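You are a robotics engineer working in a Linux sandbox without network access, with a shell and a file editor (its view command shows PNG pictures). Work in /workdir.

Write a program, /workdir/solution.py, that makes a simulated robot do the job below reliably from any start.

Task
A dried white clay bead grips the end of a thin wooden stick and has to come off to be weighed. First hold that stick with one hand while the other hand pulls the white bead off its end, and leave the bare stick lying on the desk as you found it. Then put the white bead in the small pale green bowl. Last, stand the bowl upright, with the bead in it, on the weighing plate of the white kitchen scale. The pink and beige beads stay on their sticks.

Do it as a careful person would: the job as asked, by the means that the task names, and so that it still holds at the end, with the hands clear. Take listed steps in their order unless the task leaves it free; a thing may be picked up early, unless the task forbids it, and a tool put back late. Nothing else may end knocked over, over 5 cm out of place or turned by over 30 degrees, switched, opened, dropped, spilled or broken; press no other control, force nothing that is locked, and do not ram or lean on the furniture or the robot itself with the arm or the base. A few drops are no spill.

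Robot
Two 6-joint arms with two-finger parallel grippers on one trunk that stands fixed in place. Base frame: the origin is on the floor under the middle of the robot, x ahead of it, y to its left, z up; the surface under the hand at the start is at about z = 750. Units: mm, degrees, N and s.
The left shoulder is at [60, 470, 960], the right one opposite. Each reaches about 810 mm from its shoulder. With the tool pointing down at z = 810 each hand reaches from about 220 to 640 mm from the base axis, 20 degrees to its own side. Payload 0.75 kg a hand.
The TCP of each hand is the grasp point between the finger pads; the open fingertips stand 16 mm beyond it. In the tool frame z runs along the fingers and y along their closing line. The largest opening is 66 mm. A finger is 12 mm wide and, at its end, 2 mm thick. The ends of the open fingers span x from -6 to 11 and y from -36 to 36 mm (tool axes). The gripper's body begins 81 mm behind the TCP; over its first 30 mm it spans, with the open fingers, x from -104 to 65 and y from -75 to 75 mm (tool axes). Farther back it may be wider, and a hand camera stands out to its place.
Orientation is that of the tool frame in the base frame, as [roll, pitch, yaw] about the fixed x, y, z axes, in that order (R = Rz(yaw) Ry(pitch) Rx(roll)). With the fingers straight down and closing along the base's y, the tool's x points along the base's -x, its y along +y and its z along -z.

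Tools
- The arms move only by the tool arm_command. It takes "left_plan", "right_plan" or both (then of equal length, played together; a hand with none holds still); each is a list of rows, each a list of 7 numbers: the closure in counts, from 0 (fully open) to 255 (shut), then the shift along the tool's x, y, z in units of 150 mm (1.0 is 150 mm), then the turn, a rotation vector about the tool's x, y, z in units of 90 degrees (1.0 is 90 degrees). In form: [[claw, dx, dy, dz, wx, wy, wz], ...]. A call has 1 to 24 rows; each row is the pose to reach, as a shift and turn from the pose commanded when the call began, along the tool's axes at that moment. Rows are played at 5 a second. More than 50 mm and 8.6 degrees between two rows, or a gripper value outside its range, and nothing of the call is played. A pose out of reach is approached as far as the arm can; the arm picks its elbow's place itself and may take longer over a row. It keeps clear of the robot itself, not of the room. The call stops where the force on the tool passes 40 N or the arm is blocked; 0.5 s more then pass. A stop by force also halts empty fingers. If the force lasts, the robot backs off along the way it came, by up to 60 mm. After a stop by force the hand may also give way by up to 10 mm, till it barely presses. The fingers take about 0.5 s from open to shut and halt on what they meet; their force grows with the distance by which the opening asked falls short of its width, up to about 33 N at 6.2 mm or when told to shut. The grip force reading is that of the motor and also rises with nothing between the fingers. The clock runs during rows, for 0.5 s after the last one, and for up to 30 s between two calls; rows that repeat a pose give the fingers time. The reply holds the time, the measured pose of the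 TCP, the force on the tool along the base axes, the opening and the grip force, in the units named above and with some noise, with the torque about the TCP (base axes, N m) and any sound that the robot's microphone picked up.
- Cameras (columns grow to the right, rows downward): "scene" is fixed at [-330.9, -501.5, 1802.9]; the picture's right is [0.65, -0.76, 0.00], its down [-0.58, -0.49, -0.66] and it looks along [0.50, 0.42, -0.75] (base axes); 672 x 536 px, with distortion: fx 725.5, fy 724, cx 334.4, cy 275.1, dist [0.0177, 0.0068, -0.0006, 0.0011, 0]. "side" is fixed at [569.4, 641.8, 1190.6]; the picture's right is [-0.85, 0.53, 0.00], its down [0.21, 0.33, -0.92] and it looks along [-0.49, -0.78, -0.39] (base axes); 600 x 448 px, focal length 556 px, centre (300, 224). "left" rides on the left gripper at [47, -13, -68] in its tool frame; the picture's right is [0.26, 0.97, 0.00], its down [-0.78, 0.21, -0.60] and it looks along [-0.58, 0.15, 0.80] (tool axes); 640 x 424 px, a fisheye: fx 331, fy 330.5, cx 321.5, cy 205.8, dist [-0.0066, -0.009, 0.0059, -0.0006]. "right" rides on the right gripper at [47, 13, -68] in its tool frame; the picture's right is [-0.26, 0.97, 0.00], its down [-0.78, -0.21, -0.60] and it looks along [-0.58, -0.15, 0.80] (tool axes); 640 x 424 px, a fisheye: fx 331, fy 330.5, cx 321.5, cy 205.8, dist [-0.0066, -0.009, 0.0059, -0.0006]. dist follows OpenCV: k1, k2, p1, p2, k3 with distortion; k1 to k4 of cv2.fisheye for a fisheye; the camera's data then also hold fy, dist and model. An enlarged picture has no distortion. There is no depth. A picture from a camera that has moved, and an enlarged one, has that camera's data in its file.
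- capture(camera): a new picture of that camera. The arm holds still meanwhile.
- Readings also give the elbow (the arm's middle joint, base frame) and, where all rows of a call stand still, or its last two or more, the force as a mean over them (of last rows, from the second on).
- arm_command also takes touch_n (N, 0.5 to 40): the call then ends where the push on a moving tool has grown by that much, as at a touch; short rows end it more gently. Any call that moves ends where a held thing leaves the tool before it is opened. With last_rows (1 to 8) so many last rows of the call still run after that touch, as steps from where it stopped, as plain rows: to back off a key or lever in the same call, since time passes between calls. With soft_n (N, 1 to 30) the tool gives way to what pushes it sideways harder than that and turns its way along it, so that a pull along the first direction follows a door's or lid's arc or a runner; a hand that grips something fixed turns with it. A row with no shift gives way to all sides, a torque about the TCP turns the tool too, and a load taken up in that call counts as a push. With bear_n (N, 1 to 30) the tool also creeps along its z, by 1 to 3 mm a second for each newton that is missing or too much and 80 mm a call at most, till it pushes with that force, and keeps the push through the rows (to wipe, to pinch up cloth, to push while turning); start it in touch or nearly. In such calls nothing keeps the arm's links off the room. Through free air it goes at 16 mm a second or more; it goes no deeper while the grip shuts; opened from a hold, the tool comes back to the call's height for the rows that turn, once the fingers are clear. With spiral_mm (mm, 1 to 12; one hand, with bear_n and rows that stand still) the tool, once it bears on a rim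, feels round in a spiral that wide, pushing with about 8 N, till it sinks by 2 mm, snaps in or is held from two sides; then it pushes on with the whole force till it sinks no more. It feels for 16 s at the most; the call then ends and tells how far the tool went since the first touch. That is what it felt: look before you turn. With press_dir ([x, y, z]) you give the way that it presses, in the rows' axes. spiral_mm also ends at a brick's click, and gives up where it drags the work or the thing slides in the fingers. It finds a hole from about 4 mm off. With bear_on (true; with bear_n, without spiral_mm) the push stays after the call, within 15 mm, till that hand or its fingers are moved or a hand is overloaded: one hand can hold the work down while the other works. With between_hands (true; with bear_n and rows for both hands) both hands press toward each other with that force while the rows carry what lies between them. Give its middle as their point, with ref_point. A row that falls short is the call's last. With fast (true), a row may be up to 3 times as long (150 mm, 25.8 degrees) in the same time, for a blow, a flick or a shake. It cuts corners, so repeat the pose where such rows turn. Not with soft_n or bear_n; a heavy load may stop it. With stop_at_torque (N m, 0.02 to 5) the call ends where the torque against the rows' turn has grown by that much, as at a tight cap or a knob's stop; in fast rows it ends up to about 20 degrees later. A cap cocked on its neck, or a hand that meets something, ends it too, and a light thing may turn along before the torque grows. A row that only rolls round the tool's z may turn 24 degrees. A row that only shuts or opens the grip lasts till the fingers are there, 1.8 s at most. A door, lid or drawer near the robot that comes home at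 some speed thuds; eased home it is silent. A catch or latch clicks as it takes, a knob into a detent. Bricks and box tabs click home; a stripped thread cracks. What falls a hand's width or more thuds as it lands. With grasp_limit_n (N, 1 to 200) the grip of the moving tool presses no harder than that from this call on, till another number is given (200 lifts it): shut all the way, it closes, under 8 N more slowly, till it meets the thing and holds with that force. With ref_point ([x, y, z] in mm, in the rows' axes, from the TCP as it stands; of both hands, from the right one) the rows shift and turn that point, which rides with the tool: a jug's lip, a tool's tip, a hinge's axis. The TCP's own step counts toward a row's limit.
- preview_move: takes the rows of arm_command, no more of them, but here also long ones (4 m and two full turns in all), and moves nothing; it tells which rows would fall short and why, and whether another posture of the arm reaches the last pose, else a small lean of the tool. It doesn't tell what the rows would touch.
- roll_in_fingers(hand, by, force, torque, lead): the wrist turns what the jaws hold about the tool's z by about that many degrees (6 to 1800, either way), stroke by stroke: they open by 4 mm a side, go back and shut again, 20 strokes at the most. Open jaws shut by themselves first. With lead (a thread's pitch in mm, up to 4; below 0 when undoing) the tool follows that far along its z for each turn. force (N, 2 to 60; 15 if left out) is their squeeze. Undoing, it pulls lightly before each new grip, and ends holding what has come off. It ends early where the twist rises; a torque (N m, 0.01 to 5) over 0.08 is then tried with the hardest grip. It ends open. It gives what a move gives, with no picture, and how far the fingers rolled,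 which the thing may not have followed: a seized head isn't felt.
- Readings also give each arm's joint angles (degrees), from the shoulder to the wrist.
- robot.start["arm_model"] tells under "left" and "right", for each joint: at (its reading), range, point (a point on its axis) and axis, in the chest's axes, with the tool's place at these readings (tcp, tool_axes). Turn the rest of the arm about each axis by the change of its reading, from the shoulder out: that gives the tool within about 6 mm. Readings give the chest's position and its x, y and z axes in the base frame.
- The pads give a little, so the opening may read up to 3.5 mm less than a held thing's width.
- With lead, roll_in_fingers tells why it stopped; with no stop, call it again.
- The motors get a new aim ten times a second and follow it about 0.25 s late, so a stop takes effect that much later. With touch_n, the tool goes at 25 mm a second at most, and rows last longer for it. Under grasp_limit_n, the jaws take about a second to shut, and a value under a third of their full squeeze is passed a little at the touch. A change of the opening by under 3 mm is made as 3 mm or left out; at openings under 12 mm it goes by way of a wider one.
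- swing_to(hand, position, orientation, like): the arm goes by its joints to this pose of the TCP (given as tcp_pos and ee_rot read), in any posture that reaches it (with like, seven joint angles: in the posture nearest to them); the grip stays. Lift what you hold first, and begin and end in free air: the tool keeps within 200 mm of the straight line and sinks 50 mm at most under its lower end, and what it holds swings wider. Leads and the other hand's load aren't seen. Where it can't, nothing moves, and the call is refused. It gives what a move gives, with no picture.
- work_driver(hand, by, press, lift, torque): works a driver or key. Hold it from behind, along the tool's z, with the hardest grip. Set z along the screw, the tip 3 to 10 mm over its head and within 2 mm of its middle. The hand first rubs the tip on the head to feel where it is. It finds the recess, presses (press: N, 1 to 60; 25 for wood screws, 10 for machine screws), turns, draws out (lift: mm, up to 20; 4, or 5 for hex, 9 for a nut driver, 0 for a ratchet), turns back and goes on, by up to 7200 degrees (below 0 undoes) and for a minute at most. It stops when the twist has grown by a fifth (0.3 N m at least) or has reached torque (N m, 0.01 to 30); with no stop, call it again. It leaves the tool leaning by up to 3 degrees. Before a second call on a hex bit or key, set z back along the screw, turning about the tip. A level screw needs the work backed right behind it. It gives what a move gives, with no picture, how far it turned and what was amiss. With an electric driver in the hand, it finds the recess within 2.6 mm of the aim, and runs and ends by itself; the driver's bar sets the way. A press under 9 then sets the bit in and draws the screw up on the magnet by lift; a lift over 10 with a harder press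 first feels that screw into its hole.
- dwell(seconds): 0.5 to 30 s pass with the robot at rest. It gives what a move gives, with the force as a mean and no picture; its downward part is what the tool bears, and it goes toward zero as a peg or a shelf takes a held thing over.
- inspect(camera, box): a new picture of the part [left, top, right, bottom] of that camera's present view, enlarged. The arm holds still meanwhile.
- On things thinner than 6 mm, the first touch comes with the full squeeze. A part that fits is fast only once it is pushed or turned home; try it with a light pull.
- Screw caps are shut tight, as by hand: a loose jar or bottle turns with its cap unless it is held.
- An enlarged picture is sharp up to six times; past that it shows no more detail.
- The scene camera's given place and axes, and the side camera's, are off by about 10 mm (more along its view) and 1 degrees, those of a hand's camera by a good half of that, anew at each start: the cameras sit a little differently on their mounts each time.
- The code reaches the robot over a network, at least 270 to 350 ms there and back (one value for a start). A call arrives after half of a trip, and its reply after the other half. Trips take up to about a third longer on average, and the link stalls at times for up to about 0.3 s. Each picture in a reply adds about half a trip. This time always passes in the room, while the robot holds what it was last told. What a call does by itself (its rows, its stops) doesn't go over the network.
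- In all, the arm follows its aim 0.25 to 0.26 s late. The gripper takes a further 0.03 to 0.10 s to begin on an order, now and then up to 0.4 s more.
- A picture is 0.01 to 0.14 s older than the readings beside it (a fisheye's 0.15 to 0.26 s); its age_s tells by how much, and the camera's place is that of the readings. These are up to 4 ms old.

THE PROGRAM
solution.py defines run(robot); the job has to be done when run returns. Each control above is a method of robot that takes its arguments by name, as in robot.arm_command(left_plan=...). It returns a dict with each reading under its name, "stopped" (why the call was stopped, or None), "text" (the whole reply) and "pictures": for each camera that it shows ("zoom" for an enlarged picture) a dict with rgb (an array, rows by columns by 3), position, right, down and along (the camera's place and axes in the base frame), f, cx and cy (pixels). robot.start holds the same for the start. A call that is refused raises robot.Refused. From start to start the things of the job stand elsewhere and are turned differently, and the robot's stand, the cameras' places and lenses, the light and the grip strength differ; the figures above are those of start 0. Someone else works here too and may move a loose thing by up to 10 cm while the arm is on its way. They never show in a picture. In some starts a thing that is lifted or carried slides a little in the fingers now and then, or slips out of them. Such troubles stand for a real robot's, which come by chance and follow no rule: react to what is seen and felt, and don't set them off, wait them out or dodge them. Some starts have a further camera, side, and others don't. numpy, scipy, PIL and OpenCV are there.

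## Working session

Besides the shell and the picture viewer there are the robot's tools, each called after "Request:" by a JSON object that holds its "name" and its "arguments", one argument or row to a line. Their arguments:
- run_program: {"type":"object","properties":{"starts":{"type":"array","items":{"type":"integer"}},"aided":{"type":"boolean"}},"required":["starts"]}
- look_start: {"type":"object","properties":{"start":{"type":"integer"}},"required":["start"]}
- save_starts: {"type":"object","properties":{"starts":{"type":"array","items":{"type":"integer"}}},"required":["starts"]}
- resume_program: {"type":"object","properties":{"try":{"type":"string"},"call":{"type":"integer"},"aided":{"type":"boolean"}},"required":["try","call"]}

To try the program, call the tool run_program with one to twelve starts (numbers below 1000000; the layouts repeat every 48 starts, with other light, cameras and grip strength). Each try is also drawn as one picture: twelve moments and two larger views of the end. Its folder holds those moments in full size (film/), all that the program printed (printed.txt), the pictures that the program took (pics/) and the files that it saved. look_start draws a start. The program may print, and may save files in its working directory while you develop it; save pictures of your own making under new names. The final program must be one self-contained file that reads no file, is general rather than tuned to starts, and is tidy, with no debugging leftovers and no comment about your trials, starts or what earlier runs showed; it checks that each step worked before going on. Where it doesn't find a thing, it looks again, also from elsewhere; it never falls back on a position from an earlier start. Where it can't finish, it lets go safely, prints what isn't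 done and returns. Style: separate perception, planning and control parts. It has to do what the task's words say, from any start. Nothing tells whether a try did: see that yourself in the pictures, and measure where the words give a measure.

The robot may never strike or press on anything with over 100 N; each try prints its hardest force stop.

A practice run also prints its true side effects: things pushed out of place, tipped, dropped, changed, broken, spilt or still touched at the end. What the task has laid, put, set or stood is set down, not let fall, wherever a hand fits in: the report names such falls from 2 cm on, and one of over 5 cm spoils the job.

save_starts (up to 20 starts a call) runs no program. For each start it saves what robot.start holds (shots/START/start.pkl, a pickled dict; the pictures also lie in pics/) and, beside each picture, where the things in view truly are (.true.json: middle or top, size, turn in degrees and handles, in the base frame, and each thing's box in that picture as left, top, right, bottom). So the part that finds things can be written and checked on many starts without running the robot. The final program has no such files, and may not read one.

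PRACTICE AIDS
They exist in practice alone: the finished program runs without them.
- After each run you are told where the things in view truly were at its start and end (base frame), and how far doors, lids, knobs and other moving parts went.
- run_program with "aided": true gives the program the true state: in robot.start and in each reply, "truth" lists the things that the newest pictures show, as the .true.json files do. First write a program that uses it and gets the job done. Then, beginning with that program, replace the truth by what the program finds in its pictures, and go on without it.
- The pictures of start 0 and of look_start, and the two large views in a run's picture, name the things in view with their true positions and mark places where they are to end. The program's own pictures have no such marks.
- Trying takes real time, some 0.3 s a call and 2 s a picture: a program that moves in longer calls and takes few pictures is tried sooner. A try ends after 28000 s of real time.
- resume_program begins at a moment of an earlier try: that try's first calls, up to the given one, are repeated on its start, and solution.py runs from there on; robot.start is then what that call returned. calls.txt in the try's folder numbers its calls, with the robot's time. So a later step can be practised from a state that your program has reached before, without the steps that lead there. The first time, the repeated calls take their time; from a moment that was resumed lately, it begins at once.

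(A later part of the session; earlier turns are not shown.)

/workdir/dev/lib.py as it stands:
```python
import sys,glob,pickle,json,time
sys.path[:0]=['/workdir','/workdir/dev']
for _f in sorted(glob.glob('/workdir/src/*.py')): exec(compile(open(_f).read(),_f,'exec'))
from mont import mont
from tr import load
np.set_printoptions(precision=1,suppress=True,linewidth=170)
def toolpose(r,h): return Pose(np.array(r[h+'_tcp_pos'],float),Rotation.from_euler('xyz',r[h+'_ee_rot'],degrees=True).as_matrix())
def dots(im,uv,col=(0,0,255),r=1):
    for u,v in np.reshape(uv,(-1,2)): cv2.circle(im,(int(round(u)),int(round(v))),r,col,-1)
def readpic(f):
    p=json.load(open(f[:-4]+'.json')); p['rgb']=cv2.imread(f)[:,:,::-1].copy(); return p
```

Request:
{"name": "run_program", "arguments": {
  "starts": [4816,9618,14420,19222,24024,28826,33629,38431,43233,48035,52837,57646]
}}

```text
start 4816: the program ran to its end; ended at 210 s after 123 calls; force stops 0; side effects: none; picture: runs/022_start4816/film.png
truly, at the start (base frame, mm): white bead stick middle [333.0, -14.0, 756.0], turned -90.0 degrees; white clay bead middle [296.0, -29.0, 760.0], turned -90.0 degrees; bead bowl top [284.0, -237.0, 757.0], turned 107.0 degrees; bead bowl middle [284.0, -237.0, 767.0], turned 107.0 degrees; kitchen scale pan top [328.0, 200.0, 768.0], turned -90.0 degrees; kitchen scale tare button middle [247.0, 161.0, 769.0], slid to -0.0 (shut 0.0, open 2.0); kitchen scale middle [310.0, 200.0, 759.0], turned -90.0 degrees; blue clay ball middle [465.0, 235.0, 769.0]; lamp head middle [652.0, -190.0, 1115.0], turned to 15.0 degrees (shut 0.0, open 30.0); pointed clay offcut middle [485.0, -29.0, 755.0]; black clay ball middle [538.0, 225.0, 765.0]; white work tile middle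 [495.0, 260.0, 753.0], turned -88.0 degrees; clay trimming middle [455.0, -94.0, 754.0], turned -90.0 degrees; tablet next key middle [557.0, -368.0, 852.0], slid to -0.0 (shut 0.0, open 1.0); tablet back key middle [545.0, -356.0, 827.0], slid to -0.0 (shut 0.0, open 1.0); pink clay ball middle [530.0, 295.0, 768.0]
truly, at the end (base frame, mm): white bead stick middle [332.0, -15.0, 752.0], turned -68.0 degrees; white clay bead middle [324.0, 213.0, 786.0], turned 50.0 degrees; bead bowl top [331.0, 205.0, 775.0], turned 134.0 degrees; bead bowl middle [331.0, 205.0, 785.0], turned 134.0 degrees; kitchen scale pan top [328.0, 200.0, 768.0], turned -90.0 degrees; kitchen scale middle [310.0, 200.0, 759.0], turned -90.0 degrees; blue clay ball middle [465.0, 235.0, 769.0]; kitchen scale tare button middle [247.0, 161.0, 769.0], slid to -0.0 (shut 0.0, open 2.0); clear clay roller middle [495.0, 363.0, 762.0], turned -89.0 degrees; clear rolling paddle middle [465.0, 445.0, 767.0], turned -94.0 degrees; tablet back key middle [545.0, -356.0, 827.0], slid to -0.0 (shut 0.0, open 1.0); tablet power key middle [527.0, -337.0, 787.0], slid to -0.0 (shut 0.0, open 1.0); tablet next key middle [557.0, -368.0, 852.0], slid to -0.0 (shut 0.0, open 1.0); white work tile middle [495.0, 260.0, 753.0], turned -88.0 degrees; pink clay ball middle [530.0, 295.0, 768.0]; large display base middle [500.0, -510.0, 802.0], turned -90.0 degrees
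truly, parts that move: kitchen scale tare button slides from 0 (shut) to 2 (open) mm: -0 at the start, -0 to -0 on the way, -0 at the end; lamp head turns from 0 (shut) to 30 (open) degrees: 15 at the start, 15 to 15 on the way, 15 at the end; tablet next key slides from 0 (shut) to 1 (open) mm: -0 at the start, -0 to -0 on the way, -0 at the end; tablet back key slides from 0 (shut) to 1 (open) mm: -0 at the start, -0 to -0 on the way, -0 at the end; tablet power key slides from 0 (shut) to 1 (open) mm: -0 at the start, -0 to -0 on the way, -0 at the end; turntable plate turns from 0 (shut) to 360 (open) degrees: -0 at the start, -0 to -0 on the way, -0 at the end

start 9618: the program ran to its end; ended at 197 s after 123 calls; force stops 0; side effects: none; picture: runs/022_start9618/film.png
truly, at the start (base frame, mm): white bead stick middle [333.0, -14.0, 756.0], turned -90.0 degrees; white clay bead middle [296.0, -29.0, 760.0], turned -90.0 degrees; bead bowl top [347.0, -276.0, 757.0], turned -164.0 degrees; bead bowl middle [347.0, -276.0, 767.0], turned -164.0 degrees; kitchen scale pan top [328.0, 200.0, 768.0], turned -90.0 degrees; kitchen scale tare button middle [247.0, 161.0, 769.0], slid to -0.0 (shut 0.0, open 2.0); tablet next key middle [557.0, -368.0, 852.0], slid to -0.0 (shut 0.0, open 1.0); tablet back key middle [545.0, -356.0, 827.0], slid to -0.0 (shut 0.0, open 1.0); kitchen scale middle [310.0, 200.0, 759.0], turned -90.0 degrees; tablet power key middle [527.0, -337.0, 787.0], slid to -0.0 (shut 0.0, open 1.0); lamp head middle [652.0, -190.0, 1115.0], turned to 15.0 degrees (shut 0.0, open 30.0); green modelling tool middle [483.0, -128.0, 756.0], turned 37.0 degrees; clay trimming middle [455.0, -94.0, 754.0], turned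 -90.0 degrees; steel detail rod middle [544.0, -170.0, 756.0], turned 36.0 degrees; white tablet middle [608.0, -294.0, 818.0], turned -136.0 degrees; pointed clay offcut middle [485.0, -29.0, 755.0]
truly, at the end (base frame, mm): white bead stick middle [333.0, -16.0, 752.0], turned -69.0 degrees; white clay bead middle [337.0, 203.0, 785.0], turned -87.0 degrees; bead bowl top [327.0, 190.0, 775.0], turned -107.0 degrees; bead bowl middle [327.0, 190.0, 785.0], turned -107.0 degrees; kitchen scale pan top [328.0, 200.0, 768.0], turned -90.0 degrees; kitchen scale middle [310.0, 200.0, 759.0], turned -90.0 degrees; blue clay ball middle [465.0, 235.0, 769.0]; kitchen scale tare button middle [247.0, 161.0, 769.0], slid to -0.0 (shut 0.0, open 2.0); clear clay roller middle [495.0, 363.0, 762.0], turned -89.0 degrees; clear rolling paddle middle [465.0, 445.0, 767.0], turned -94.0 degrees; tablet back key middle [545.0, -356.0, 827.0], slid to -0.0 (shut 0.0, open 1.0); tablet next key middle [557.0, -368.0, 852.0], slid to -0.0 (shut 0.0, open 1.0); tablet power key middle [527.0, -337.0, 787.0], slid to -0.0 (shut 0.0, open 1.0); white work tile middle [495.0, 260.0, 753.0], turned -88.0 degrees; pink clay ball middle [530.0, 295.0, 768.0]; large display base middle [500.0, -510.0, 802.0], turned -90.0 degrees
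truly, parts that move: kitchen scale tare button slides from 0 (shut) to 2 (open) mm: -0 at the start, -0 to -0 on the way, -0 at the end; tablet next key slides from 0 (shut) to 1 (open) mm: -0 at the start, -0 to -0 on the way, -0 at the end; tablet back key slides from 0 (shut) to 1 (open) mm: -0 at the start, -0 to -0 on the way, -0 at the end; tablet power key slides from 0 (shut) to 1 (open) mm: -0 at the start, -0 to -0 on the way, -0 at the end; lamp head turns from 0 (shut) to 30 (open) degrees: 15 at the start, 15 to 15 on the way, 15 at the end; turntable plate turns from 0 (shut) to 360 (open) degrees: -0 at the start, -0 to -0 on the way, -0 at the end; tablet holder turns from 0 (shut) to -45 (open) degrees: 0.1 at the start, 0.1 to 0.1 on the way, 0.1 at the end; tablet case stand turns from 0 (shut) to -40 (open) degrees: 0 at the start, 0 to 0 on the way, 0 at the end

start 14420: the program ran to its end; ended at 200 s after 122 calls; force stops 0; side effects: none; picture: runs/022_start14420/film.png
truly, at the start (base frame, mm): white bead stick middle [333.0, 36.0, 756.0], turned -90.0 degrees; white clay bead middle [296.0, 21.0, 760.0], turned -90.0 degrees; bead bowl top [279.0, -173.0, 757.0], turned -21.0 degrees; bead bowl middle [279.0, -173.0, 767.0], turned -21.0 degrees; kitchen scale pan top [328.0, 250.0, 768.0], turned -90.0 degrees; kitchen scale tare button middle [247.0, 211.0, 769.0], slid to -0.0 (shut 0.0, open 2.0); kitchen scale middle [310.0, 250.0, 759.0], turned -90.0 degrees; clay trimming middle [455.0, -44.0, 754.0], turned -90.0 degrees; green modelling tool middle [483.0, -78.0, 756.0], turned 37.0 degrees; blue clay ball middle [465.0, 285.0, 769.0]; lamp head middle [652.0, -140.0, 1115.0], turned to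 15.0 degrees (shut 0.0, open 30.0); steel detail rod middle [544.0, -120.0, 756.0], turned 36.0 degrees; tablet next key middle [557.0, -318.0, 852.0], slid to -0.0 (shut 0.0, open 1.0); tablet back key middle [545.0, -306.0, 827.0], slid to -0.0 (shut 0.0, open 1.0); tablet power key middle [527.0, -287.0, 787.0], slid to -0.0 (shut 0.0, open 1.0); pointed clay offcut middle [485.0, 21.0, 755.0]
truly, at the end (base frame, mm): white bead stick middle [333.0, 38.0, 752.0], turned -69.0 degrees; white clay bead middle [326.0, 255.0, 785.0], turned -109.0 degrees; bead bowl top [324.0, 244.0, 775.0], turned 24.0 degrees; bead bowl middle [324.0, 244.0, 785.0], turned 24.0 degrees; kitchen scale pan top [328.0, 250.0, 768.0], turned -90.0 degrees; kitchen scale middle [310.0, 250.0, 759.0], turned -90.0 degrees; kitchen scale tare button middle [247.0, 211.0, 769.0], slid to -0.0 (shut 0.0, open 2.0); blue clay ball middle [465.0, 285.0, 769.0]; white work tile middle [495.0, 310.0, 753.0], turned -88.0 degrees; clear clay roller middle [495.0, 413.0, 762.0], turned -89.0 degrees; large display base middle [500.0, -460.0, 802.0], turned -90.0 degrees; tablet back key middle [545.0, -306.0, 827.0], slid to -0.0 (shut 0.0, open 1.0); tablet next key middle [557.0, -318.0, 852.0], slid to -0.0 (shut 0.0, open 1.0); turntable plate middle [500.0, -460.0, 791.0], turned to -0.0 degrees (shut 0.0, open 360.0); tablet power key middle [527.0, -287.0, 787.0], slid to -0.0 (shut 0.0, open 1.0); pink clay ball middle [530.0, 345.0, 768.0]
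truly, parts that move: kitchen scale tare button slides from 0 (shut) to 2 (open) mm: -0 at the start, -0 to -0 on the way, -0 at the end; lamp head turns from 0 (shut) to 30 (open) degrees: 15 at the start, 15 to 15 on the way, 15 at the end; tablet next key slides from 0 (shut) to 1 (open) mm: -0 at the start, -0 to -0 on the way, -0 at the end; tablet back key slides from 0 (shut) to 1 (open) mm: -0 at the start, -0 to -0 on the way, -0 at the end; tablet power key slides from 0 (shut) to 1 (open) mm: -0 at the start, -0 to -0 on the way, -0 at the end; turntable plate turns from 0 (shut) to 360 (open) degrees: -0 at the start, -0 to -0 on the way, -0 at the end

start 19222: the program ran to its end; ended at 174 s after 102 calls; force stops 0; side effects: none; picture: runs/022_start19222/film.png
truly, at the start (base frame, mm): white bead stick middle [383.0, 36.0, 756.0], turned -90.0 degrees; white clay bead middle [346.0, 21.0, 760.0], turned -90.0 degrees; bead bowl top [267.0, -114.0, 757.0], turned 176.0 degrees; bead bowl middle [267.0, -114.0, 767.0], turned 176.0 degrees; kitchen scale pan top [378.0, 250.0, 768.0], turned -90.0 degrees; kitchen scale tare button middle [297.0, 211.0, 769.0], slid to -0.0 (shut 0.0, open 2.0); kitchen scale middle [360.0, 250.0, 759.0], turned -90.0 degrees; blue clay ball middle [515.0, 285.0, 769.0]; white work tile middle [545.0, 310.0, 753.0], turned -88.0 degrees; black clay ball middle [588.0, 275.0, 765.0]; pointed clay offcut middle [535.0, 21.0, 755.0]; pink clay ball middle [580.0, 345.0, 768.0]; clay trimming middle [505.0, -44.0, 754.0], turned -90.0 degrees; clear clay roller middle [545.0, 413.0, 762.0], turned -89.0 degrees; smooth clay boot middle [663.0, 61.0, 783.0]; green modelling tool middle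 [533.0, -78.0, 756.0], turned 37.0 degrees
truly, at the end (base frame, mm): white bead stick middle [382.0, 34.0, 752.0], turned -69.0 degrees; white clay bead middle [372.0, 240.0, 786.0], turned 28.0 degrees; bead bowl top [379.0, 245.0, 775.0], turned -156.0 degrees; bead bowl middle [379.0, 245.0, 785.0], turned -156.0 degrees; kitchen scale pan top [378.0, 250.0, 768.0], turned -90.0 degrees; kitchen scale middle [360.0, 250.0, 759.0], turned -90.0 degrees; kitchen scale tare button middle [297.0, 211.0, 769.0], slid to -0.0 (shut 0.0, open 2.0); blue clay ball middle [515.0, 285.0, 769.0]; white work tile middle [545.0, 310.0, 753.0], turned -88.0 degrees; clear clay roller middle [545.0, 413.0, 762.0], turned -89.0 degrees; large display base middle [550.0, -460.0, 802.0], turned -90.0 degrees; turntable plate middle [550.0, -460.0, 791.0], turned to -0.0 degrees (shut 0.0, open 360.0); tablet back key middle [595.0, -306.0, 827.0], slid to -0.0 (shut 0.0, open 1.0); clear rolling paddle middle [515.0, 495.0, 767.0], turned -94.0 degrees; tablet next key middle [607.0, -318.0, 852.0], slid to -0.0 (shut 0.0, open 1.0); tablet power key middle [577.0, -287.0, 787.0], slid to -0.0 (shut 0.0, open 1.0)
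truly, parts that move: kitchen scale tare button slides from 0 (shut) to 2 (open) mm: -0 at the start, -0 to -0 on the way, -0 at the end; turntable plate turns from 0 (shut) to 360 (open) degrees: -0 at the start, -0 to -0 on the way, -0 at the end; tablet back key slides from 0 (shut) to 1 (open) mm: -0 at the start, -0 to -0 on the way, -0 at the end; tablet power key slides from 0 (shut) to 1 (open) mm: -0 at the start, -0 to -0 on the way, -0 at the end; tablet next key slides from 0 (shut) to 1 (open) mm: -0 at the start, -0 to -0 on the way, -0 at the end

start 24024: the program ran to its end; ended at 205 s after 127 calls; force stops 0; side effects: none; picture: runs/022_start24024/film.png
truly, at the start (base frame, mm): white bead stick middle [333.0, -14.0, 756.0], turned -90.0 degrees; white clay bead middle [296.0, -29.0, 760.0], turned -90.0 degrees; bead bowl top [300.0, -179.0, 757.0], turned -78.0 degrees; bead bowl middle [300.0, -179.0, 767.0], turned -78.0 degrees; kitchen scale pan top [328.0, 200.0, 768.0], turned -90.0 degrees; kitchen scale tare button middle [247.0, 161.0, 769.0], slid to -0.0 (shut 0.0, open 2.0); kitchen scale middle [310.0, 200.0, 759.0], turned -90.0 degrees; blue clay ball middle [465.0, 235.0, 769.0]; lamp head middle [652.0, -190.0, 1115.0], turned to 15.0 degrees (shut 0.0, open 30.0); tablet next key middle [557.0, -368.0, 852.0], slid to -0.0 (shut 0.0, open 1.0); tablet back key middle [545.0, -356.0, 827.0], slid to -0.0 (shut 0.0, open 1.0); white work tile middle [495.0, 260.0, 753.0], turned -88.0 degrees; green modelling tool middle [483.0, -128.0, 756.0], turned 37.0 degrees; clay trimming middle [455.0, -94.0, 754.0], turned -90.0 degrees; black clay ball middle [538.0, 225.0, 765.0]; pointed clay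 offcut middle [485.0, -29.0, 755.0]
truly, at the end (base frame, mm): white bead stick middle [333.0, -16.0, 752.0], turned -69.0 degrees; white clay bead middle [311.0, 179.0, 785.0], turned 45.0 degrees; bead bowl top [323.0, 190.0, 775.0], turned -54.0 degrees; bead bowl middle [323.0, 190.0, 785.0], turned -54.0 degrees; kitchen scale pan top [328.0, 200.0, 768.0], turned -90.0 degrees; kitchen scale middle [310.0, 200.0, 759.0], turned -90.0 degrees; blue clay ball middle [465.0, 235.0, 769.0]; kitchen scale tare button middle [247.0, 161.0, 769.0], slid to -0.0 (shut 0.0, open 2.0); clear clay roller middle [495.0, 363.0, 762.0], turned -89.0 degrees; clear rolling paddle middle [465.0, 445.0, 767.0], turned -94.0 degrees; tablet back key middle [545.0, -356.0, 827.0], slid to -0.0 (shut 0.0, open 1.0); tablet next key middle [557.0, -368.0, 852.0], slid to -0.0 (shut 0.0, open 1.0); tablet power key middle [527.0, -337.0, 787.0], slid to -0.0 (shut 0.0, open 1.0); white work tile middle [495.0, 260.0, 753.0], turned -88.0 degrees; pink clay ball middle [530.0, 295.0, 768.0]; large display base middle [500.0, -510.0, 802.0], turned -90.0 degrees
truly, parts that move: kitchen scale tare button slides from 0 (shut) to 2 (open) mm: -0 at the start, -0 to -0 on the way, -0 at the end; lamp head turns from 0 (shut) to 30 (open) degrees: 15 at the start, 15 to 15 on the way, 15 at the end; tablet next key slides from 0 (shut) to 1 (open) mm: -0 at the start, -0 to -0 on the way, -0 at the end; tablet back key slides from 0 (shut) to 1 (open) mm: -0 at the start, -0 to -0 on the way, -0 at the end; tablet power key slides from 0 (shut) to 1 (open) mm: -0 at the start, -0 to -0 on the way, -0 at the end; turntable plate turns from 0 (shut) to 360 (open) degrees: -0 at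 the start, -0 to -0 on the way, -0 at the end

start 28826: the program ran to its end; ended at 214 s after 126 calls; force stops 0; side effects: none; picture: runs/022_start28826/film.png
truly, at the start (base frame, mm): white bead stick middle [333.0, 36.0, 756.0], turned -90.0 degrees; white clay bead middle [296.0, 21.0, 760.0], turned -90.0 degrees; bead bowl top [305.0, -281.0, 757.0], turned 40.0 degrees; bead bowl middle [305.0, -281.0, 767.0], turned 40.0 degrees; kitchen scale pan top [328.0, 250.0, 768.0], turned -90.0 degrees; pointed clay offcut middle [485.0, 21.0, 755.0]; clay trimming middle [455.0, -44.0, 754.0], turned -90.0 degrees; kitchen scale tare button middle [247.0, 211.0, 769.0], slid to -0.0 (shut 0.0, open 2.0); kitchen scale middle [310.0, 250.0, 759.0], turned -90.0 degrees; green modelling tool middle [483.0, -78.0, 756.0], turned 37.0 degrees; creased clay boot middle [553.0, -28.0, 758.0]; clay trimming middle [551.0, -59.0, 753.0], turned -90.0 degrees; smooth clay boot middle [613.0, 61.0, 783.0]; blue clay ball middle [465.0, 285.0, 769.0]; big clay offcut middle [552.0, -77.0, 755.0]; grey craft mat middle [565.0, -49.0, 751.0], turned -90.0 degrees
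truly, at the end (base frame, mm): white bead stick middle [333.0, 33.0, 752.0], turned -68.0 degrees; white clay bead middle [343.0, 240.0, 785.0], turned 127.0 degrees; bead bowl top [334.0, 246.0, 775.0], turned 53.0 degrees; bead bowl middle [334.0, 246.0, 785.0], turned 53.0 degrees; kitchen scale pan top [328.0, 250.0, 768.0], turned -90.0 degrees; kitchen scale middle [310.0, 250.0, 759.0], turned -90.0 degrees; kitchen scale tare button middle [247.0, 211.0, 769.0], slid to -0.0 (shut 0.0, open 2.0); blue clay ball middle [465.0, 285.0, 769.0]; white work tile middle [495.0, 310.0, 753.0], turned -88.0 degrees; large display base middle [500.0, -460.0, 802.0], turned -90.0 degrees; tablet next key middle [557.0, -318.0, 852.0], slid to -0.0 (shut 0.0, open 1.0); tablet back key middle [545.0, -306.0, 827.0], slid to -0.0 (shut 0.0, open 1.0); clear clay roller middle [495.0, 413.0, 762.0], turned -89.0 degrees; turntable plate middle [500.0, -460.0, 791.0], turned to -0.0 degrees (shut 0.0, open 360.0); tablet power key middle [527.0, -287.0, 787.0], slid to -0.0 (shut 0.0, open 1.0); pink clay ball middle [530.0, 345.0, 768.0]
truly, parts that move: kitchen scale tare button slides from 0 (shut) to 2 (open) mm: -0 at the start, -0 to -0 on the way, -0 at the end; lamp head turns from 0 (shut) to 30 (open) degrees: 15 at the start, 15 to 15 on the way, 15 at the end; tablet back key slides from 0 (shut) to 1 (open) mm: -0 at the start, -0 to -0 on the way, -0 at the end; tablet next key slides from 0 (shut) to 1 (open) mm: -0 at the start, -0 to -0 on the way, -0 at the end; turntable plate turns from 0 (shut) to 360 (open) degrees: -0 at the start, -0 to -0 on the way, -0 at the end; tablet power key slides from 0 (shut) to 1 (open) mm: -0 at the start, -0 to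 -0 on the way, -0 at the end; tablet holder turns from 0 (shut) to -45 (open) degrees: 0.1 at the start, 0.1 to 0.1 on the way, 0.1 at the end

start 33629: the program ran to its end; ended at 205 s after 122 calls; force stops 0; side effects: none; picture: runs/022_start33629/film.png
truly, at the start (base frame, mm): white bead stick middle [333.0, 36.0, 756.0], turned -90.0 degrees; white clay bead middle [296.0, 21.0, 760.0], turned -90.0 degrees; bead bowl top [282.0, -220.0, 757.0], turned -69.0 degrees; bead bowl middle [282.0, -220.0, 767.0], turned -69.0 degrees; kitchen scale pan top [328.0, 250.0, 768.0], turned -90.0 degrees; tablet next key middle [557.0, -318.0, 852.0], slid to -0.0 (shut 0.0, open 1.0); tablet back key middle [545.0, -306.0, 827.0], slid to -0.0 (shut 0.0, open 1.0); green modelling tool middle [483.0, -78.0, 756.0], turned 37.0 degrees; tablet power key middle [527.0, -287.0, 787.0], slid to -0.0 (shut 0.0, open 1.0); kitchen scale tare button middle [247.0, 211.0, 769.0], slid to -0.0 (shut 0.0, open 2.0); steel detail rod middle [544.0, -120.0, 756.0], turned 36.0 degrees; kitchen scale middle [310.0, 250.0, 759.0], turned -90.0 degrees; white tablet middle [608.0, -244.0, 818.0], turned -136.0 degrees; pointed clay offcut middle [485.0, 21.0, 755.0]; tablet holder middle [611.0, -247.0, 817.0], turned to 0.1 degrees (shut 0.0, open -45.0); lamp head middle [652.0, -140.0, 1115.0], turned to 15.0 degrees (shut 0.0, open 30.0)
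truly, at the end (base frame, mm): white bead stick middle [330.0, 37.0, 752.0], turned -69.0 degrees; white clay bead middle [327.0, 222.0, 785.0], turned 53.0 degrees; bead bowl top [326.0, 239.0, 775.0], turned -34.0 degrees; bead bowl middle [326.0, 239.0, 785.0], turned -34.0 degrees; kitchen scale pan top [328.0, 250.0, 768.0], turned -90.0 degrees; kitchen scale middle [310.0, 250.0, 759.0], turned -90.0 degrees; kitchen scale tare button middle [247.0, 211.0, 769.0], slid to -0.0 (shut 0.0, open 2.0); blue clay ball middle [465.0, 285.0, 769.0]; white work tile middle [495.0, 310.0, 753.0], turned -88.0 degrees; clear clay roller middle [495.0, 413.0, 762.0], turned -89.0 degrees; tablet back key middle [545.0, -306.0, 827.0], slid to -0.0 (shut 0.0, open 1.0); tablet next key middle [557.0, -318.0, 852.0], slid to -0.0 (shut 0.0, open 1.0); large display base middle [500.0, -460.0, 802.0], turned -90.0 degrees; tablet power key middle [527.0, -287.0, 787.0], slid to -0.0 (shut 0.0, open 1.0); turntable plate middle [500.0, -460.0, 791.0], turned to -0.0 degrees (shut 0.0, open 360.0); pink clay ball middle [530.0, 345.0, 768.0]
truly, parts that move: tablet next key slides from 0 (shut) to 1 (open) mm: -0 at the start, -0 to -0 on the way, -0 at the end; tablet back key slides from 0 (shut) to 1 (open) mm: -0 at the start, -0 to -0 on the way, -0 at the end; tablet power key slides from 0 (shut) to 1 (open) mm: -0 at the start, -0 to -0 on the way, -0 at the end; kitchen scale tare button slides from 0 (shut) to 2 (open) mm: -0 at the start, -0 to -0 on the way, -0 at the end; tablet holder turns from 0 (shut) to -45 (open) degrees: 0.1 at the start, 0.1 to 0.1 on the way, 0.1 at the end; lamp head turns from 0 (shut) to 30 (open) degrees: 15 at the start, 15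 to 15 on the way, 15 at the end; turntable plate turns from 0 (shut) to 360 (open) degrees: -0 at the start, -0 to -0 on the way, -0 at the end

start 38431: the program ran to its end; ended at 224 s after 131 calls; force stops 0; side effects: none; picture: runs/022_start38431/film.png
truly, at the start (base frame, mm): white bead stick middle [333.0, 36.0, 756.0], turned -90.0 degrees; white clay bead middle [296.0, 21.0, 760.0], turned -90.0 degrees; bead bowl top [243.0, -158.0, 757.0], turned 39.0 degrees; bead bowl middle [243.0, -158.0, 767.0], turned 39.0 degrees; kitchen scale pan top [328.0, 250.0, 768.0], turned -90.0 degrees; kitchen scale tare button middle [247.0, 211.0, 769.0], slid to -0.0 (shut 0.0, open 2.0); kitchen scale middle [310.0, 250.0, 759.0], turned -90.0 degrees; pointed clay offcut middle [485.0, 21.0, 755.0]; clay trimming middle [455.0, -44.0, 754.0], turned -90.0 degrees; lamp head middle [652.0, -140.0, 1115.0], turned to 15.0 degrees (shut 0.0, open 30.0); blue clay ball middle [465.0, 285.0, 769.0]; green modelling tool middle [483.0, -78.0, 756.0], turned 37.0 degrees; steel detail rod middle [544.0, -120.0, 756.0], turned 36.0 degrees; tablet next key middle [557.0, -318.0, 852.0], slid to -0.0 (shut 0.0, open 1.0); white work tile middle [495.0, 310.0, 753.0], turned -88.0 degrees; black clay ball middle [538.0, 275.0, 765.0]
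truly, at the end (base frame, mm): white bead stick middle [332.0, 38.0, 752.0], turned -68.0 degrees; white clay bead middle [327.0, 257.0, 786.0], turned -30.0 degrees; bead bowl top [327.0, 255.0, 775.0], turned 87.0 degrees; bead bowl middle [327.0, 255.0, 785.0], turned 87.0 degrees; kitchen scale pan top [328.0, 250.0, 768.0], turned -90.0 degrees; kitchen scale middle [310.0, 250.0, 759.0], turned -90.0 degrees; kitchen scale tare button middle [247.0, 211.0, 769.0], slid to -0.0 (shut 0.0, open 2.0); blue clay ball middle [465.0, 285.0, 769.0]; white work tile middle [495.0, 310.0, 753.0], turned -88.0 degrees; clear clay roller middle [495.0, 413.0, 762.0], turned -89.0 degrees; tablet back key middle [545.0, -306.0, 827.0], slid to -0.0 (shut 0.0, open 1.0); tablet next key middle [557.0, -318.0, 852.0], slid to -0.0 (shut 0.0, open 1.0); large display base middle [500.0, -460.0, 802.0], turned -90.0 degrees; tablet power key middle [527.0, -287.0, 787.0], slid to -0.0 (shut 0.0, open 1.0); pink clay ball middle [530.0, 345.0, 768.0]; turntable plate middle [500.0, -460.0, 791.0], turned to -0.0 degrees (shut 0.0, open 360.0)
truly, parts that move: kitchen scale tare button slides from 0 (shut) to 2 (open) mm: -0 at the start, -0 to -0 on the way, -0 at the end; lamp head turns from 0 (shut) to 30 (open) degrees: 15 at the start, 15 to 15 on the way, 15 at the end; tablet next key slides from 0 (shut) to 1 (open) mm: -0 at the start, -0 to -0 on the way, -0 at the end; turntable plate turns from 0 (shut) to 360 (open) degrees: -0 at the start, -0 to -0 on the way, -0 at the end; tablet holder turns from 0 (shut) to -45 (open) degrees: 0.1 at the start, 0.1 to 0.1 on the way, 0.1 at the end; tablet back key slides from 0 (shut) to 1 (open) mm: -0 at the start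, -0 to -0 on the way, -0 at the end; tablet power key slides from 0 (shut) to 1 (open) mm: -0 at the start, -0 to -0 on the way, -0 at the end

start 43233: the program ran to its end; ended at 204 s after 129 calls; force stops 0; side effects: none; picture: runs/022_start43233/film.png
truly, at the start (base frame, mm): white bead stick middle [333.0, 86.0, 756.0], turned -90.0 degrees; white clay bead middle [296.0, 71.0, 760.0], turned -90.0 degrees; bead bowl top [327.0, -229.0, 757.0], turned 24.0 degrees; bead bowl middle [327.0, -229.0, 767.0], turned 24.0 degrees; kitchen scale pan top [328.0, 300.0, 768.0], turned -90.0 degrees; pointed clay offcut middle [485.0, 71.0, 755.0]; kitchen scale middle [310.0, 300.0, 759.0], turned -90.0 degrees; kitchen scale tare button middle [247.0, 261.0, 769.0], slid to -0.0 (shut 0.0, open 2.0); green modelling tool middle [483.0, -28.0, 756.0], turned 37.0 degrees; clay trimming middle [455.0, 6.0, 754.0], turned -90.0 degrees; blue clay ball middle [465.0, 335.0, 769.0]; tablet back key middle [545.0, -256.0, 827.0], slid to -0.0 (shut 0.0, open 1.0); tablet power key middle [527.0, -237.0, 787.0], slid to -0.0 (shut 0.0, open 1.0); tablet next key middle [557.0, -268.0, 852.0], slid to -0.0 (shut 0.0, open 1.0); steel detail rod middle [544.0, -70.0, 756.0], turned 36.0 degrees; smooth clay boot middle [613.0, 111.0, 783.0]
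truly, at the end (base frame, mm): white bead stick middle [331.0, 84.0, 752.0], turned -68.0 degrees; white clay bead middle [326.0, 290.0, 785.0], turned 84.0 degrees; bead bowl top [331.0, 299.0, 775.0], turned 33.0 degrees; bead bowl middle [331.0, 299.0, 785.0], turned 33.0 degrees; kitchen scale pan top [328.0, 300.0, 768.0], turned -90.0 degrees; kitchen scale middle [310.0, 300.0, 759.0], turned -90.0 degrees; kitchen scale tare button middle [247.0, 261.0, 769.0], slid to -0.0 (shut 0.0, open 2.0); blue clay ball middle [465.0, 335.0, 769.0]; large display base middle [500.0, -410.0, 802.0], turned -90.0 degrees; turntable plate middle [500.0, -410.0, 791.0], turned to -0.0 degrees (shut 0.0, open 360.0); white work tile middle [495.0, 360.0, 753.0], turned -88.0 degrees; modelling turntable middle [500.0, -410.0, 766.0], turned -90.0 degrees; tablet next key middle [557.0, -268.0, 852.0], slid to -0.0 (shut 0.0, open 1.0); tablet back key middle [545.0, -256.0, 827.0], slid to -0.0 (shut 0.0, open 1.0); clear clay roller middle [495.0, 463.0, 762.0], turned -89.0 degrees; pink clay ball middle [530.0, 395.0, 768.0]
truly, parts that move: kitchen scale tare button slides from 0 (shut) to 2 (open) mm: -0 at the start, -0 to -0 on the way, -0 at the end; tablet back key slides from 0 (shut) to 1 (open) mm: -0 at the start, -0 to -0 on the way, -0 at the end; tablet power key slides from 0 (shut) to 1 (open) mm: -0 at the start, -0 to -0 on the way, -0 at the end; tablet next key slides from 0 (shut) to 1 (open) mm: -0 at the start, -0 to -0 on the way, -0 at the end; turntable plate turns from 0 (shut) to 360 (open) degrees: -0 at the start, -0 to -0 on the way, -0 at the end; tablet holder turns from 0 (shut) to -45 (open) degrees: 0.1 at the start, 0.1 to 0.1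 on the way, 0.1 at the end

start 48035: the program ran to its end; ended at 204 s after 124 calls; force stops 0; side effects: none; picture: runs/022_start48035/film.png
truly, at the start (base frame, mm): white bead stick middle [333.0, 36.0, 756.0], turned -90.0 degrees; white clay bead middle [296.0, 21.0, 760.0], turned -90.0 degrees; bead bowl top [311.0, -152.0, 757.0], turned -48.0 degrees; bead bowl middle [311.0, -152.0, 767.0], turned -48.0 degrees; kitchen scale pan top [328.0, 250.0, 768.0], turned -90.0 degrees; kitchen scale middle [310.0, 250.0, 759.0], turned -90.0 degrees; kitchen scale tare button middle [247.0, 211.0, 769.0], slid to -0.0 (shut 0.0, open 2.0); blue clay ball middle [465.0, 285.0, 769.0]; white work tile middle [495.0, 310.0, 753.0], turned -88.0 degrees; black clay ball middle [538.0, 275.0, 765.0]; pink clay ball middle [530.0, 345.0, 768.0]; pointed clay offcut middle [485.0, 21.0, 755.0]; lamp head middle [652.0, -140.0, 1115.0], turned to 15.0 degrees (shut 0.0, open 30.0); clear clay roller middle [495.0, 413.0, 762.0], turned -89.0 degrees; clay trimming middle [455.0, -44.0, 754.0], turned -90.0 degrees; tablet next key middle [557.0, -318.0, 852.0], slid to -0.0 (shut 0.0, open 1.0)
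truly, at the end (base frame, mm): white bead stick middle [332.0, 35.0, 752.0], turned -69.0 degrees; white clay bead middle [337.0, 261.0, 785.0], turned -71.0 degrees; bead bowl top [328.0, 247.0, 775.0], turned -58.0 degrees; bead bowl middle [328.0, 247.0, 785.0], turned -58.0 degrees; kitchen scale pan top [328.0, 250.0, 768.0], turned -90.0 degrees; kitchen scale middle [310.0, 250.0, 759.0], turned -90.0 degrees; kitchen scale tare button middle [247.0, 211.0, 769.0], slid to -0.0 (shut 0.0, open 2.0); blue clay ball middle [465.0, 285.0, 769.0]; white work tile middle [495.0, 310.0, 753.0], turned -88.0 degrees; clear clay roller middle [495.0, 413.0, 762.0], turned -89.0 degrees; tablet back key middle [545.0, -306.0, 827.0], slid to -0.0 (shut 0.0, open 1.0); tablet next key middle [557.0, -318.0, 852.0], slid to -0.0 (shut 0.0, open 1.0); large display base middle [500.0, -460.0, 802.0], turned -90.0 degrees; tablet power key middle [527.0, -287.0, 787.0], slid to -0.0 (shut 0.0, open 1.0); turntable plate middle [500.0, -460.0, 791.0], turned to -0.0 degrees (shut 0.0, open 360.0); pink clay ball middle [530.0, 345.0, 768.0]
truly, parts that move: kitchen scale tare button slides from 0 (shut) to 2 (open) mm: -0 at the start, -0 to -0 on the way, -0 at the end; lamp head turns from 0 (shut) to 30 (open) degrees: 15 at the start, 15 to 15 on the way, 15 at the end; tablet next key slides from 0 (shut) to 1 (open) mm: -0 at the start, -0 to -0 on the way, -0 at the end; tablet power key slides from 0 (shut) to 1 (open) mm: -0 at the start, -0 to -0 on the way, -0 at the end; tablet back key slides from 0 (shut) to 1 (open) mm: -0 at the start, -0 to -0 on the way, -0 at the end; turntable plate turns from 0 (shut) to 360 (open) degrees: -0 at the start, -0 to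 -0 on the way, -0 at the end

start 52837: the program ran to its end; ended at 270 s after 159 calls; force stops 0; side effects: none; picture: runs/022_start52837/film.png
truly, at the start (base frame, mm): white bead stick middle [383.0, 36.0, 756.0], turned -90.0 degrees; white clay bead middle [346.0, 21.0, 760.0], turned -90.0 degrees; bead bowl top [306.0, -261.0, 757.0], turned 14.0 degrees; bead bowl middle [306.0, -261.0, 767.0], turned 14.0 degrees; kitchen scale pan top [378.0, 250.0, 768.0], turned -90.0 degrees; kitchen scale tare button middle [297.0, 211.0, 769.0], slid to -0.0 (shut 0.0, open 2.0); tablet next key middle [607.0, -318.0, 852.0], slid to -0.0 (shut 0.0, open 1.0); tablet back key middle [595.0, -306.0, 827.0], slid to -0.0 (shut 0.0, open 1.0); lamp head middle [702.0, -140.0, 1115.0], turned to 15.0 degrees (shut 0.0, open 30.0); kitchen scale middle [360.0, 250.0, 759.0], turned -90.0 degrees; green modelling tool middle [533.0, -78.0, 756.0], turned 37.0 degrees; clay trimming middle [505.0, -44.0, 754.0], turned -90.0 degrees; white tablet middle [658.0, -244.0, 818.0], turned -136.0 degrees; tablet holder middle [661.0, -247.0, 817.0], turned to 0.1 degrees (shut 0.0, open -45.0); steel detail rod middle [594.0, -120.0, 756.0], turned 36.0 degrees; large display base middle [550.0, -460.0, 802.0], turned -90.0 degrees
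truly, at the end (base frame, mm): white bead stick middle [383.0, 37.0, 752.0], turned -68.0 degrees; white clay bead middle [383.0, 234.0, 786.0], turned 69.0 degrees; bead bowl top [373.0, 245.0, 775.0], turned 71.0 degrees; bead bowl middle [373.0, 245.0, 785.0], turned 71.0 degrees; kitchen scale pan top [378.0, 250.0, 768.0], turned -90.0 degrees; kitchen scale middle [360.0, 250.0, 759.0], turned -90.0 degrees; kitchen scale tare button middle [297.0, 211.0, 769.0], slid to -0.0 (shut 0.0, open 2.0); blue clay ball middle [515.0, 285.0, 769.0]; white work tile middle [545.0, 310.0, 753.0], turned -88.0 degrees; clear clay roller middle [545.0, 413.0, 762.0], turned -89.0 degrees; large display base middle [550.0, -460.0, 802.0], turned -90.0 degrees; turntable plate middle [550.0, -460.0, 791.0], turned to -0.0 degrees (shut 0.0, open 360.0); clear rolling paddle middle [515.0, 495.0, 767.0], turned -94.0 degrees; tablet back key middle [595.0, -306.0, 827.0], slid to -0.0 (shut 0.0, open 1.0); tablet next key middle [607.0, -318.0, 852.0], slid to -0.0 (shut 0.0, open 1.0); tablet power key middle [577.0, -287.0, 787.0], slid to -0.0 (shut 0.0, open 1.0)
truly, parts that move: kitchen scale tare button slides from 0 (shut) to 2 (open) mm: -0 at the start, -0 to -0 on the way, -0 at the end; tablet next key slides from 0 (shut) to 1 (open) mm: -0 at the start, -0 to -0 on the way, -0 at the end; tablet back key slides from 0 (shut) to 1 (open) mm: -0 at the start, -0 to -0 on the way, -0 at the end; lamp head turns from 0 (shut) to 30 (open) degrees: 15 at the start, 15 to 15 on the way, 15 at the end; tablet holder turns from 0 (shut) to -45 (open) degrees: 0.1 at the start, 0.1 to 0.1 on the way, 0.1 at the end; turntable plate turns from 0 (shut) to 360 (open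) degrees: -0 at the start, -0 to -0 on the way, -0 at the end; tablet power key slides from 0 (shut) to 1 (open) mm: -0 at the start, -0 to -0 on the way, -0 at the end

start 57646: the program ran to its end; ended at 202 s after 124 calls; force stops 0; side effects: none; picture: runs/022_start57646/film.png
truly, at the start (base frame, mm): white bead stick middle [333.0, -14.0, 756.0], turned -90.0 degrees; white clay bead middle [296.0, -29.0, 760.0], turned -90.0 degrees; bead bowl top [350.0, -344.0, 757.0], turned 55.0 degrees; bead bowl middle [350.0, -344.0, 767.0], turned 55.0 degrees; kitchen scale pan top [328.0, 200.0, 768.0], turned -90.0 degrees; tablet next key middle [557.0, -368.0, 852.0], slid to -0.0 (shut 0.0, open 1.0); kitchen scale tare button middle [247.0, 161.0, 769.0], slid to -0.0 (shut 0.0, open 2.0); tablet back key middle [545.0, -356.0, 827.0], slid to -0.0 (shut 0.0, open 1.0); tablet power key middle [527.0, -337.0, 787.0], slid to -0.0 (shut 0.0, open 1.0); kitchen scale middle [310.0, 200.0, 759.0], turned -90.0 degrees; lamp head middle [652.0, -190.0, 1115.0], turned to 15.0 degrees (shut 0.0, open 30.0); green modelling tool middle [483.0, -128.0, 756.0], turned 37.0 degrees; steel detail rod middle [544.0, -170.0, 756.0], turned 36.0 degrees; white tablet middle [608.0, -294.0, 818.0], turned -136.0 degrees; tablet holder middle [611.0, -297.0, 817.0], turned to 0.1 degrees (shut 0.0, open -45.0); pointed clay offcut middle [485.0, -29.0, 755.0]
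truly, at the end (base frame, mm): white bead stick middle [332.0, -14.0, 752.0], turned -68.0 degrees; white clay bead middle [322.0, 197.0, 786.0], turned 113.0 degrees; bead bowl top [338.0, 202.0, 775.0], turned 85.0 degrees; bead bowl middle [338.0, 202.0, 785.0], turned 85.0 degrees; kitchen scale pan top [328.0, 200.0, 768.0], turned -90.0 degrees; kitchen scale middle [310.0, 200.0, 759.0], turned -90.0 degrees; kitchen scale tare button middle [247.0, 161.0, 769.0], slid to -0.0 (shut 0.0, open 2.0); blue clay ball middle [465.0, 235.0, 769.0]; clear clay roller middle [495.0, 363.0, 762.0], turned -89.0 degrees; tablet back key middle [545.0, -356.0, 827.0], slid to -0.0 (shut 0.0, open 1.0); tablet next key middle [557.0, -368.0, 852.0], slid to -0.0 (shut 0.0, open 1.0); tablet power key middle [527.0, -337.0, 787.0], slid to -0.0 (shut 0.0, open 1.0); clear rolling paddle middle [465.0, 445.0, 767.0], turned -94.0 degrees; white work tile middle [495.0, 260.0, 753.0], turned -88.0 degrees; pink clay ball middle [530.0, 295.0, 768.0]; large display base middle [500.0, -510.0, 802.0], turned -90.0 degrees
truly, parts that move: tablet next key slides from 0 (shut) to 1 (open) mm: -0 at the start, -0 to -0 on the way, -0 at the end; kitchen scale tare button slides from 0 (shut) to 2 (open) mm: -0 at the start, -0 to -0 on the way, -0 at the end; tablet back key slides from 0 (shut) to 1 (open) mm: -0 at the start, -0 to -0 on the way, -0 at the end; tablet power key slides from 0 (shut) to 1 (open) mm: -0 at the start, -0 to -0 on the way, -0 at the end; lamp head turns from 0 (shut) to 30 (open) degrees: 15 at the start, 15 to 15 on the way, 15 at the end; tablet holder turns from 0 (shut) to -45 (open) degrees: 0.1 at the start, 0.1 to 0.1 on the way, 0.1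 at the end; turntable plate turns from 0 (shut) to 360 (open) degrees: -0 at the start, -0 to -0 on the way, -0 at the end
```

View /workdir/runs/022_start52837/film.png

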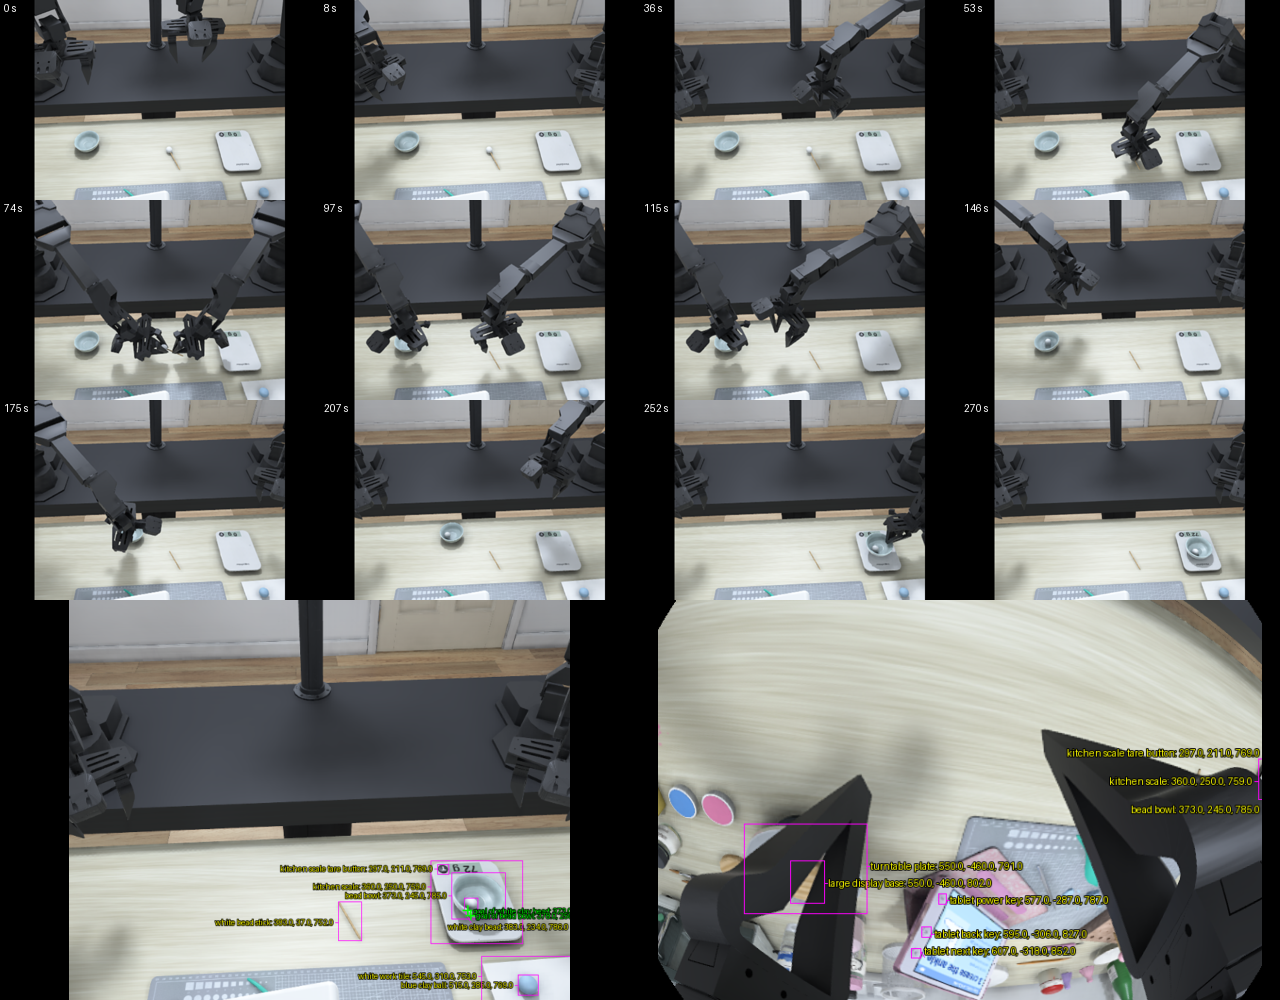

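```bash
cd /workdir && for d in runs/022_*; do echo "$d: $(cat $d/printed.txt | tr '\n' '|')"; done; ls runs/022_start52837/pics | grep png | tr '\n' ' '; echo; grep capture runs/022_start52837/calls.txt | awk '{printf "%s@%s ", $1, $2}'; echo; cat dev/calls.py | head -40
```

```text
runs/022_start14420: 
runs/022_start19222: 
runs/022_start24024: 
runs/022_start28826: 
runs/022_start33629: 
runs/022_start38431: 
runs/022_start43233: 
runs/022_start48035: 
runs/022_start4816: 
runs/022_start52837: 
runs/022_start57646: 
runs/022_start9618: 
000_left.png 000_right.png 000_scene.png 000_side.png 001_scene.png 005_right.png 006_scene.png 010_left.png 011_side.png 014_left.png 018_left.png 022_left.png 025_left.png 027_left.png 040_right.png 042_right.png 045_right.png 047_right.png 066_left.png 067_scene.png 069_left.png 070_side.png 073_left.png 075_left.png 078_left.png 080_left.png 084_right.png 086_right.png 090_right.png 097_right.png 099_right.png 102_right.png 104_right.png 106_right.png 110_right.png 114_right.png 117_right.png 127_right.png 128_scene.png 131_left.png 132_side.png 134_left.png 137_left.png 139_left.png 141_left.png 143_left.png 146_left.png 148_left.png 150_left.png 151_scene.png 153_left.png 155_left.png 157_left.png 162_left.png 170_left.png 173_left.png 175_left.png 178_left.png 179_scene.png 188_left.png 
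1@0.8 4@7.5 5@8.2 8@15.6 9@16.7 11@20.7 14@27.5 17@36.0 19@41.1 21@44.5 31@64.6 33@66.5 35@68.6 37@70.5 51@101.8 52@102.5 54@105.4 55@106.2 57@108.9 59@112.2 61@115.1 63@118.3 66@123.9 68@126.0 71@130.2 77@141.3 79@143.2 81@146.2 83@149.1 85@151.3 88@155.2 92@162.2 94@166.1 103@180.5 104@181.1 107@185.9 108@186.8 110@189.1 112@193.7 114@196.7 116@200.1 118@203.3 120@206.9 122@210.1 124@213.8 125@214.7 127@217.8 129@222.1 131@224.4 135@229.7 142@241.4 145@247.4 147@249.3 149@252.6 150@253.3 158@267.3 
"""calls.py RUN cols scale n n n [map] -> /tmp/m.png"""
exec(open('/workdir/dev/replay.py').read())
run,cols,sc=sys.argv[1],int(sys.argv[2]),float(sys.argv[3]); ns=[int(a) for a in sys.argv[4:] if a.isdigit()]; maps=[a for a in sys.argv[4:] if not a.isdigit()]
ims=[]
for n,cam,f,v,pic,arms in replay(run):
    if n in ns:
        im=cv2.imread(f); cv2.putText(im,str(n),(5,25),0,0.8,(0,0,255),2); ims.append(im)
        for k in maps: ims.append(cv2.cvtColor((v.maps[k]*v.lit*255).astype(np.uint8),cv2.COLOR_GRAY2BGR))
    if n>max(ns): break
cv2.imwrite('/tmp/m.png',mont(ims,cols,sc))
```

```bash
cd /workdir && cat dev/replay.py && python3 - <<'E'
import cv2,numpy as np
d='runs/022_start52837/pics/'
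ns=['010_left','014_left','018_left','066_left','069_left','073_left','075_left','078_left','080_left','131_left','134_left','137_left','139_left','146_left','150_left','188_left']
ims=[]
for n in ns:
    im=cv2.imread(d+n+'.png'); cv2.putText(im,n,(5,30),0,1,(0,0,255),2); ims.append(cv2.resize(im,None,fx=.55,fy=.55,interpolation=cv2.INTER_AREA))
cv2.imwrite('/tmp/m.png',np.vstack([np.hstack(ims[i:i+4]) for i in range(0,16,4)]))
E
```

```text
exec(open('/workdir/dev/lib.py').read())
cv2.setNumThreads(1)
def replay(run):
    """yields (call number, camera, picture file, view-maker)"""
    L=pickle.load(open(run+'/log.pkl','rb'))
    files=[f for f in sorted(glob.glob(run+'/pics/*.png')) if not f.split('/')[-1].startswith('000')]
    start=dict(pickle.load(open('/workdir/shots/%d/start.pkl'%(int(run.split('start')[1])%48),'rb')))
    import os
    if os.path.exists(run+'/start.pkl'): start=pickle.load(open(run+'/start.pkl','rb'))
    start['pictures']={f.split('_')[-1][:-4]:readpic(f) for f in glob.glob(run+'/pics/000*.png')}
    class R:
        def capture(s,camera): return {'pictures':{camera:s.pic}}
    r=R(); r.start=start
    arms={h:Arm(h,start) for h in SHOULDERS}; cams=Cameras(r,arms); k=0
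    for n,name,kw,rep in L:
        if name=='arm_command':
            for h,a in arms.items():
                a.read(rep)
                if h+'_plan' in kw: a.claw=round(kw[h+'_plan'][-1][0])
        elif name=='capture':
            r.pic=readpic(files[k]); assert files[k].endswith(kw['camera']+'.png')
            yield n,kw['camera'],files[k],cams.view(kw['camera']),r.pic,arms
            k+=1
def truth(i):
    return load(i%48)[1]
```

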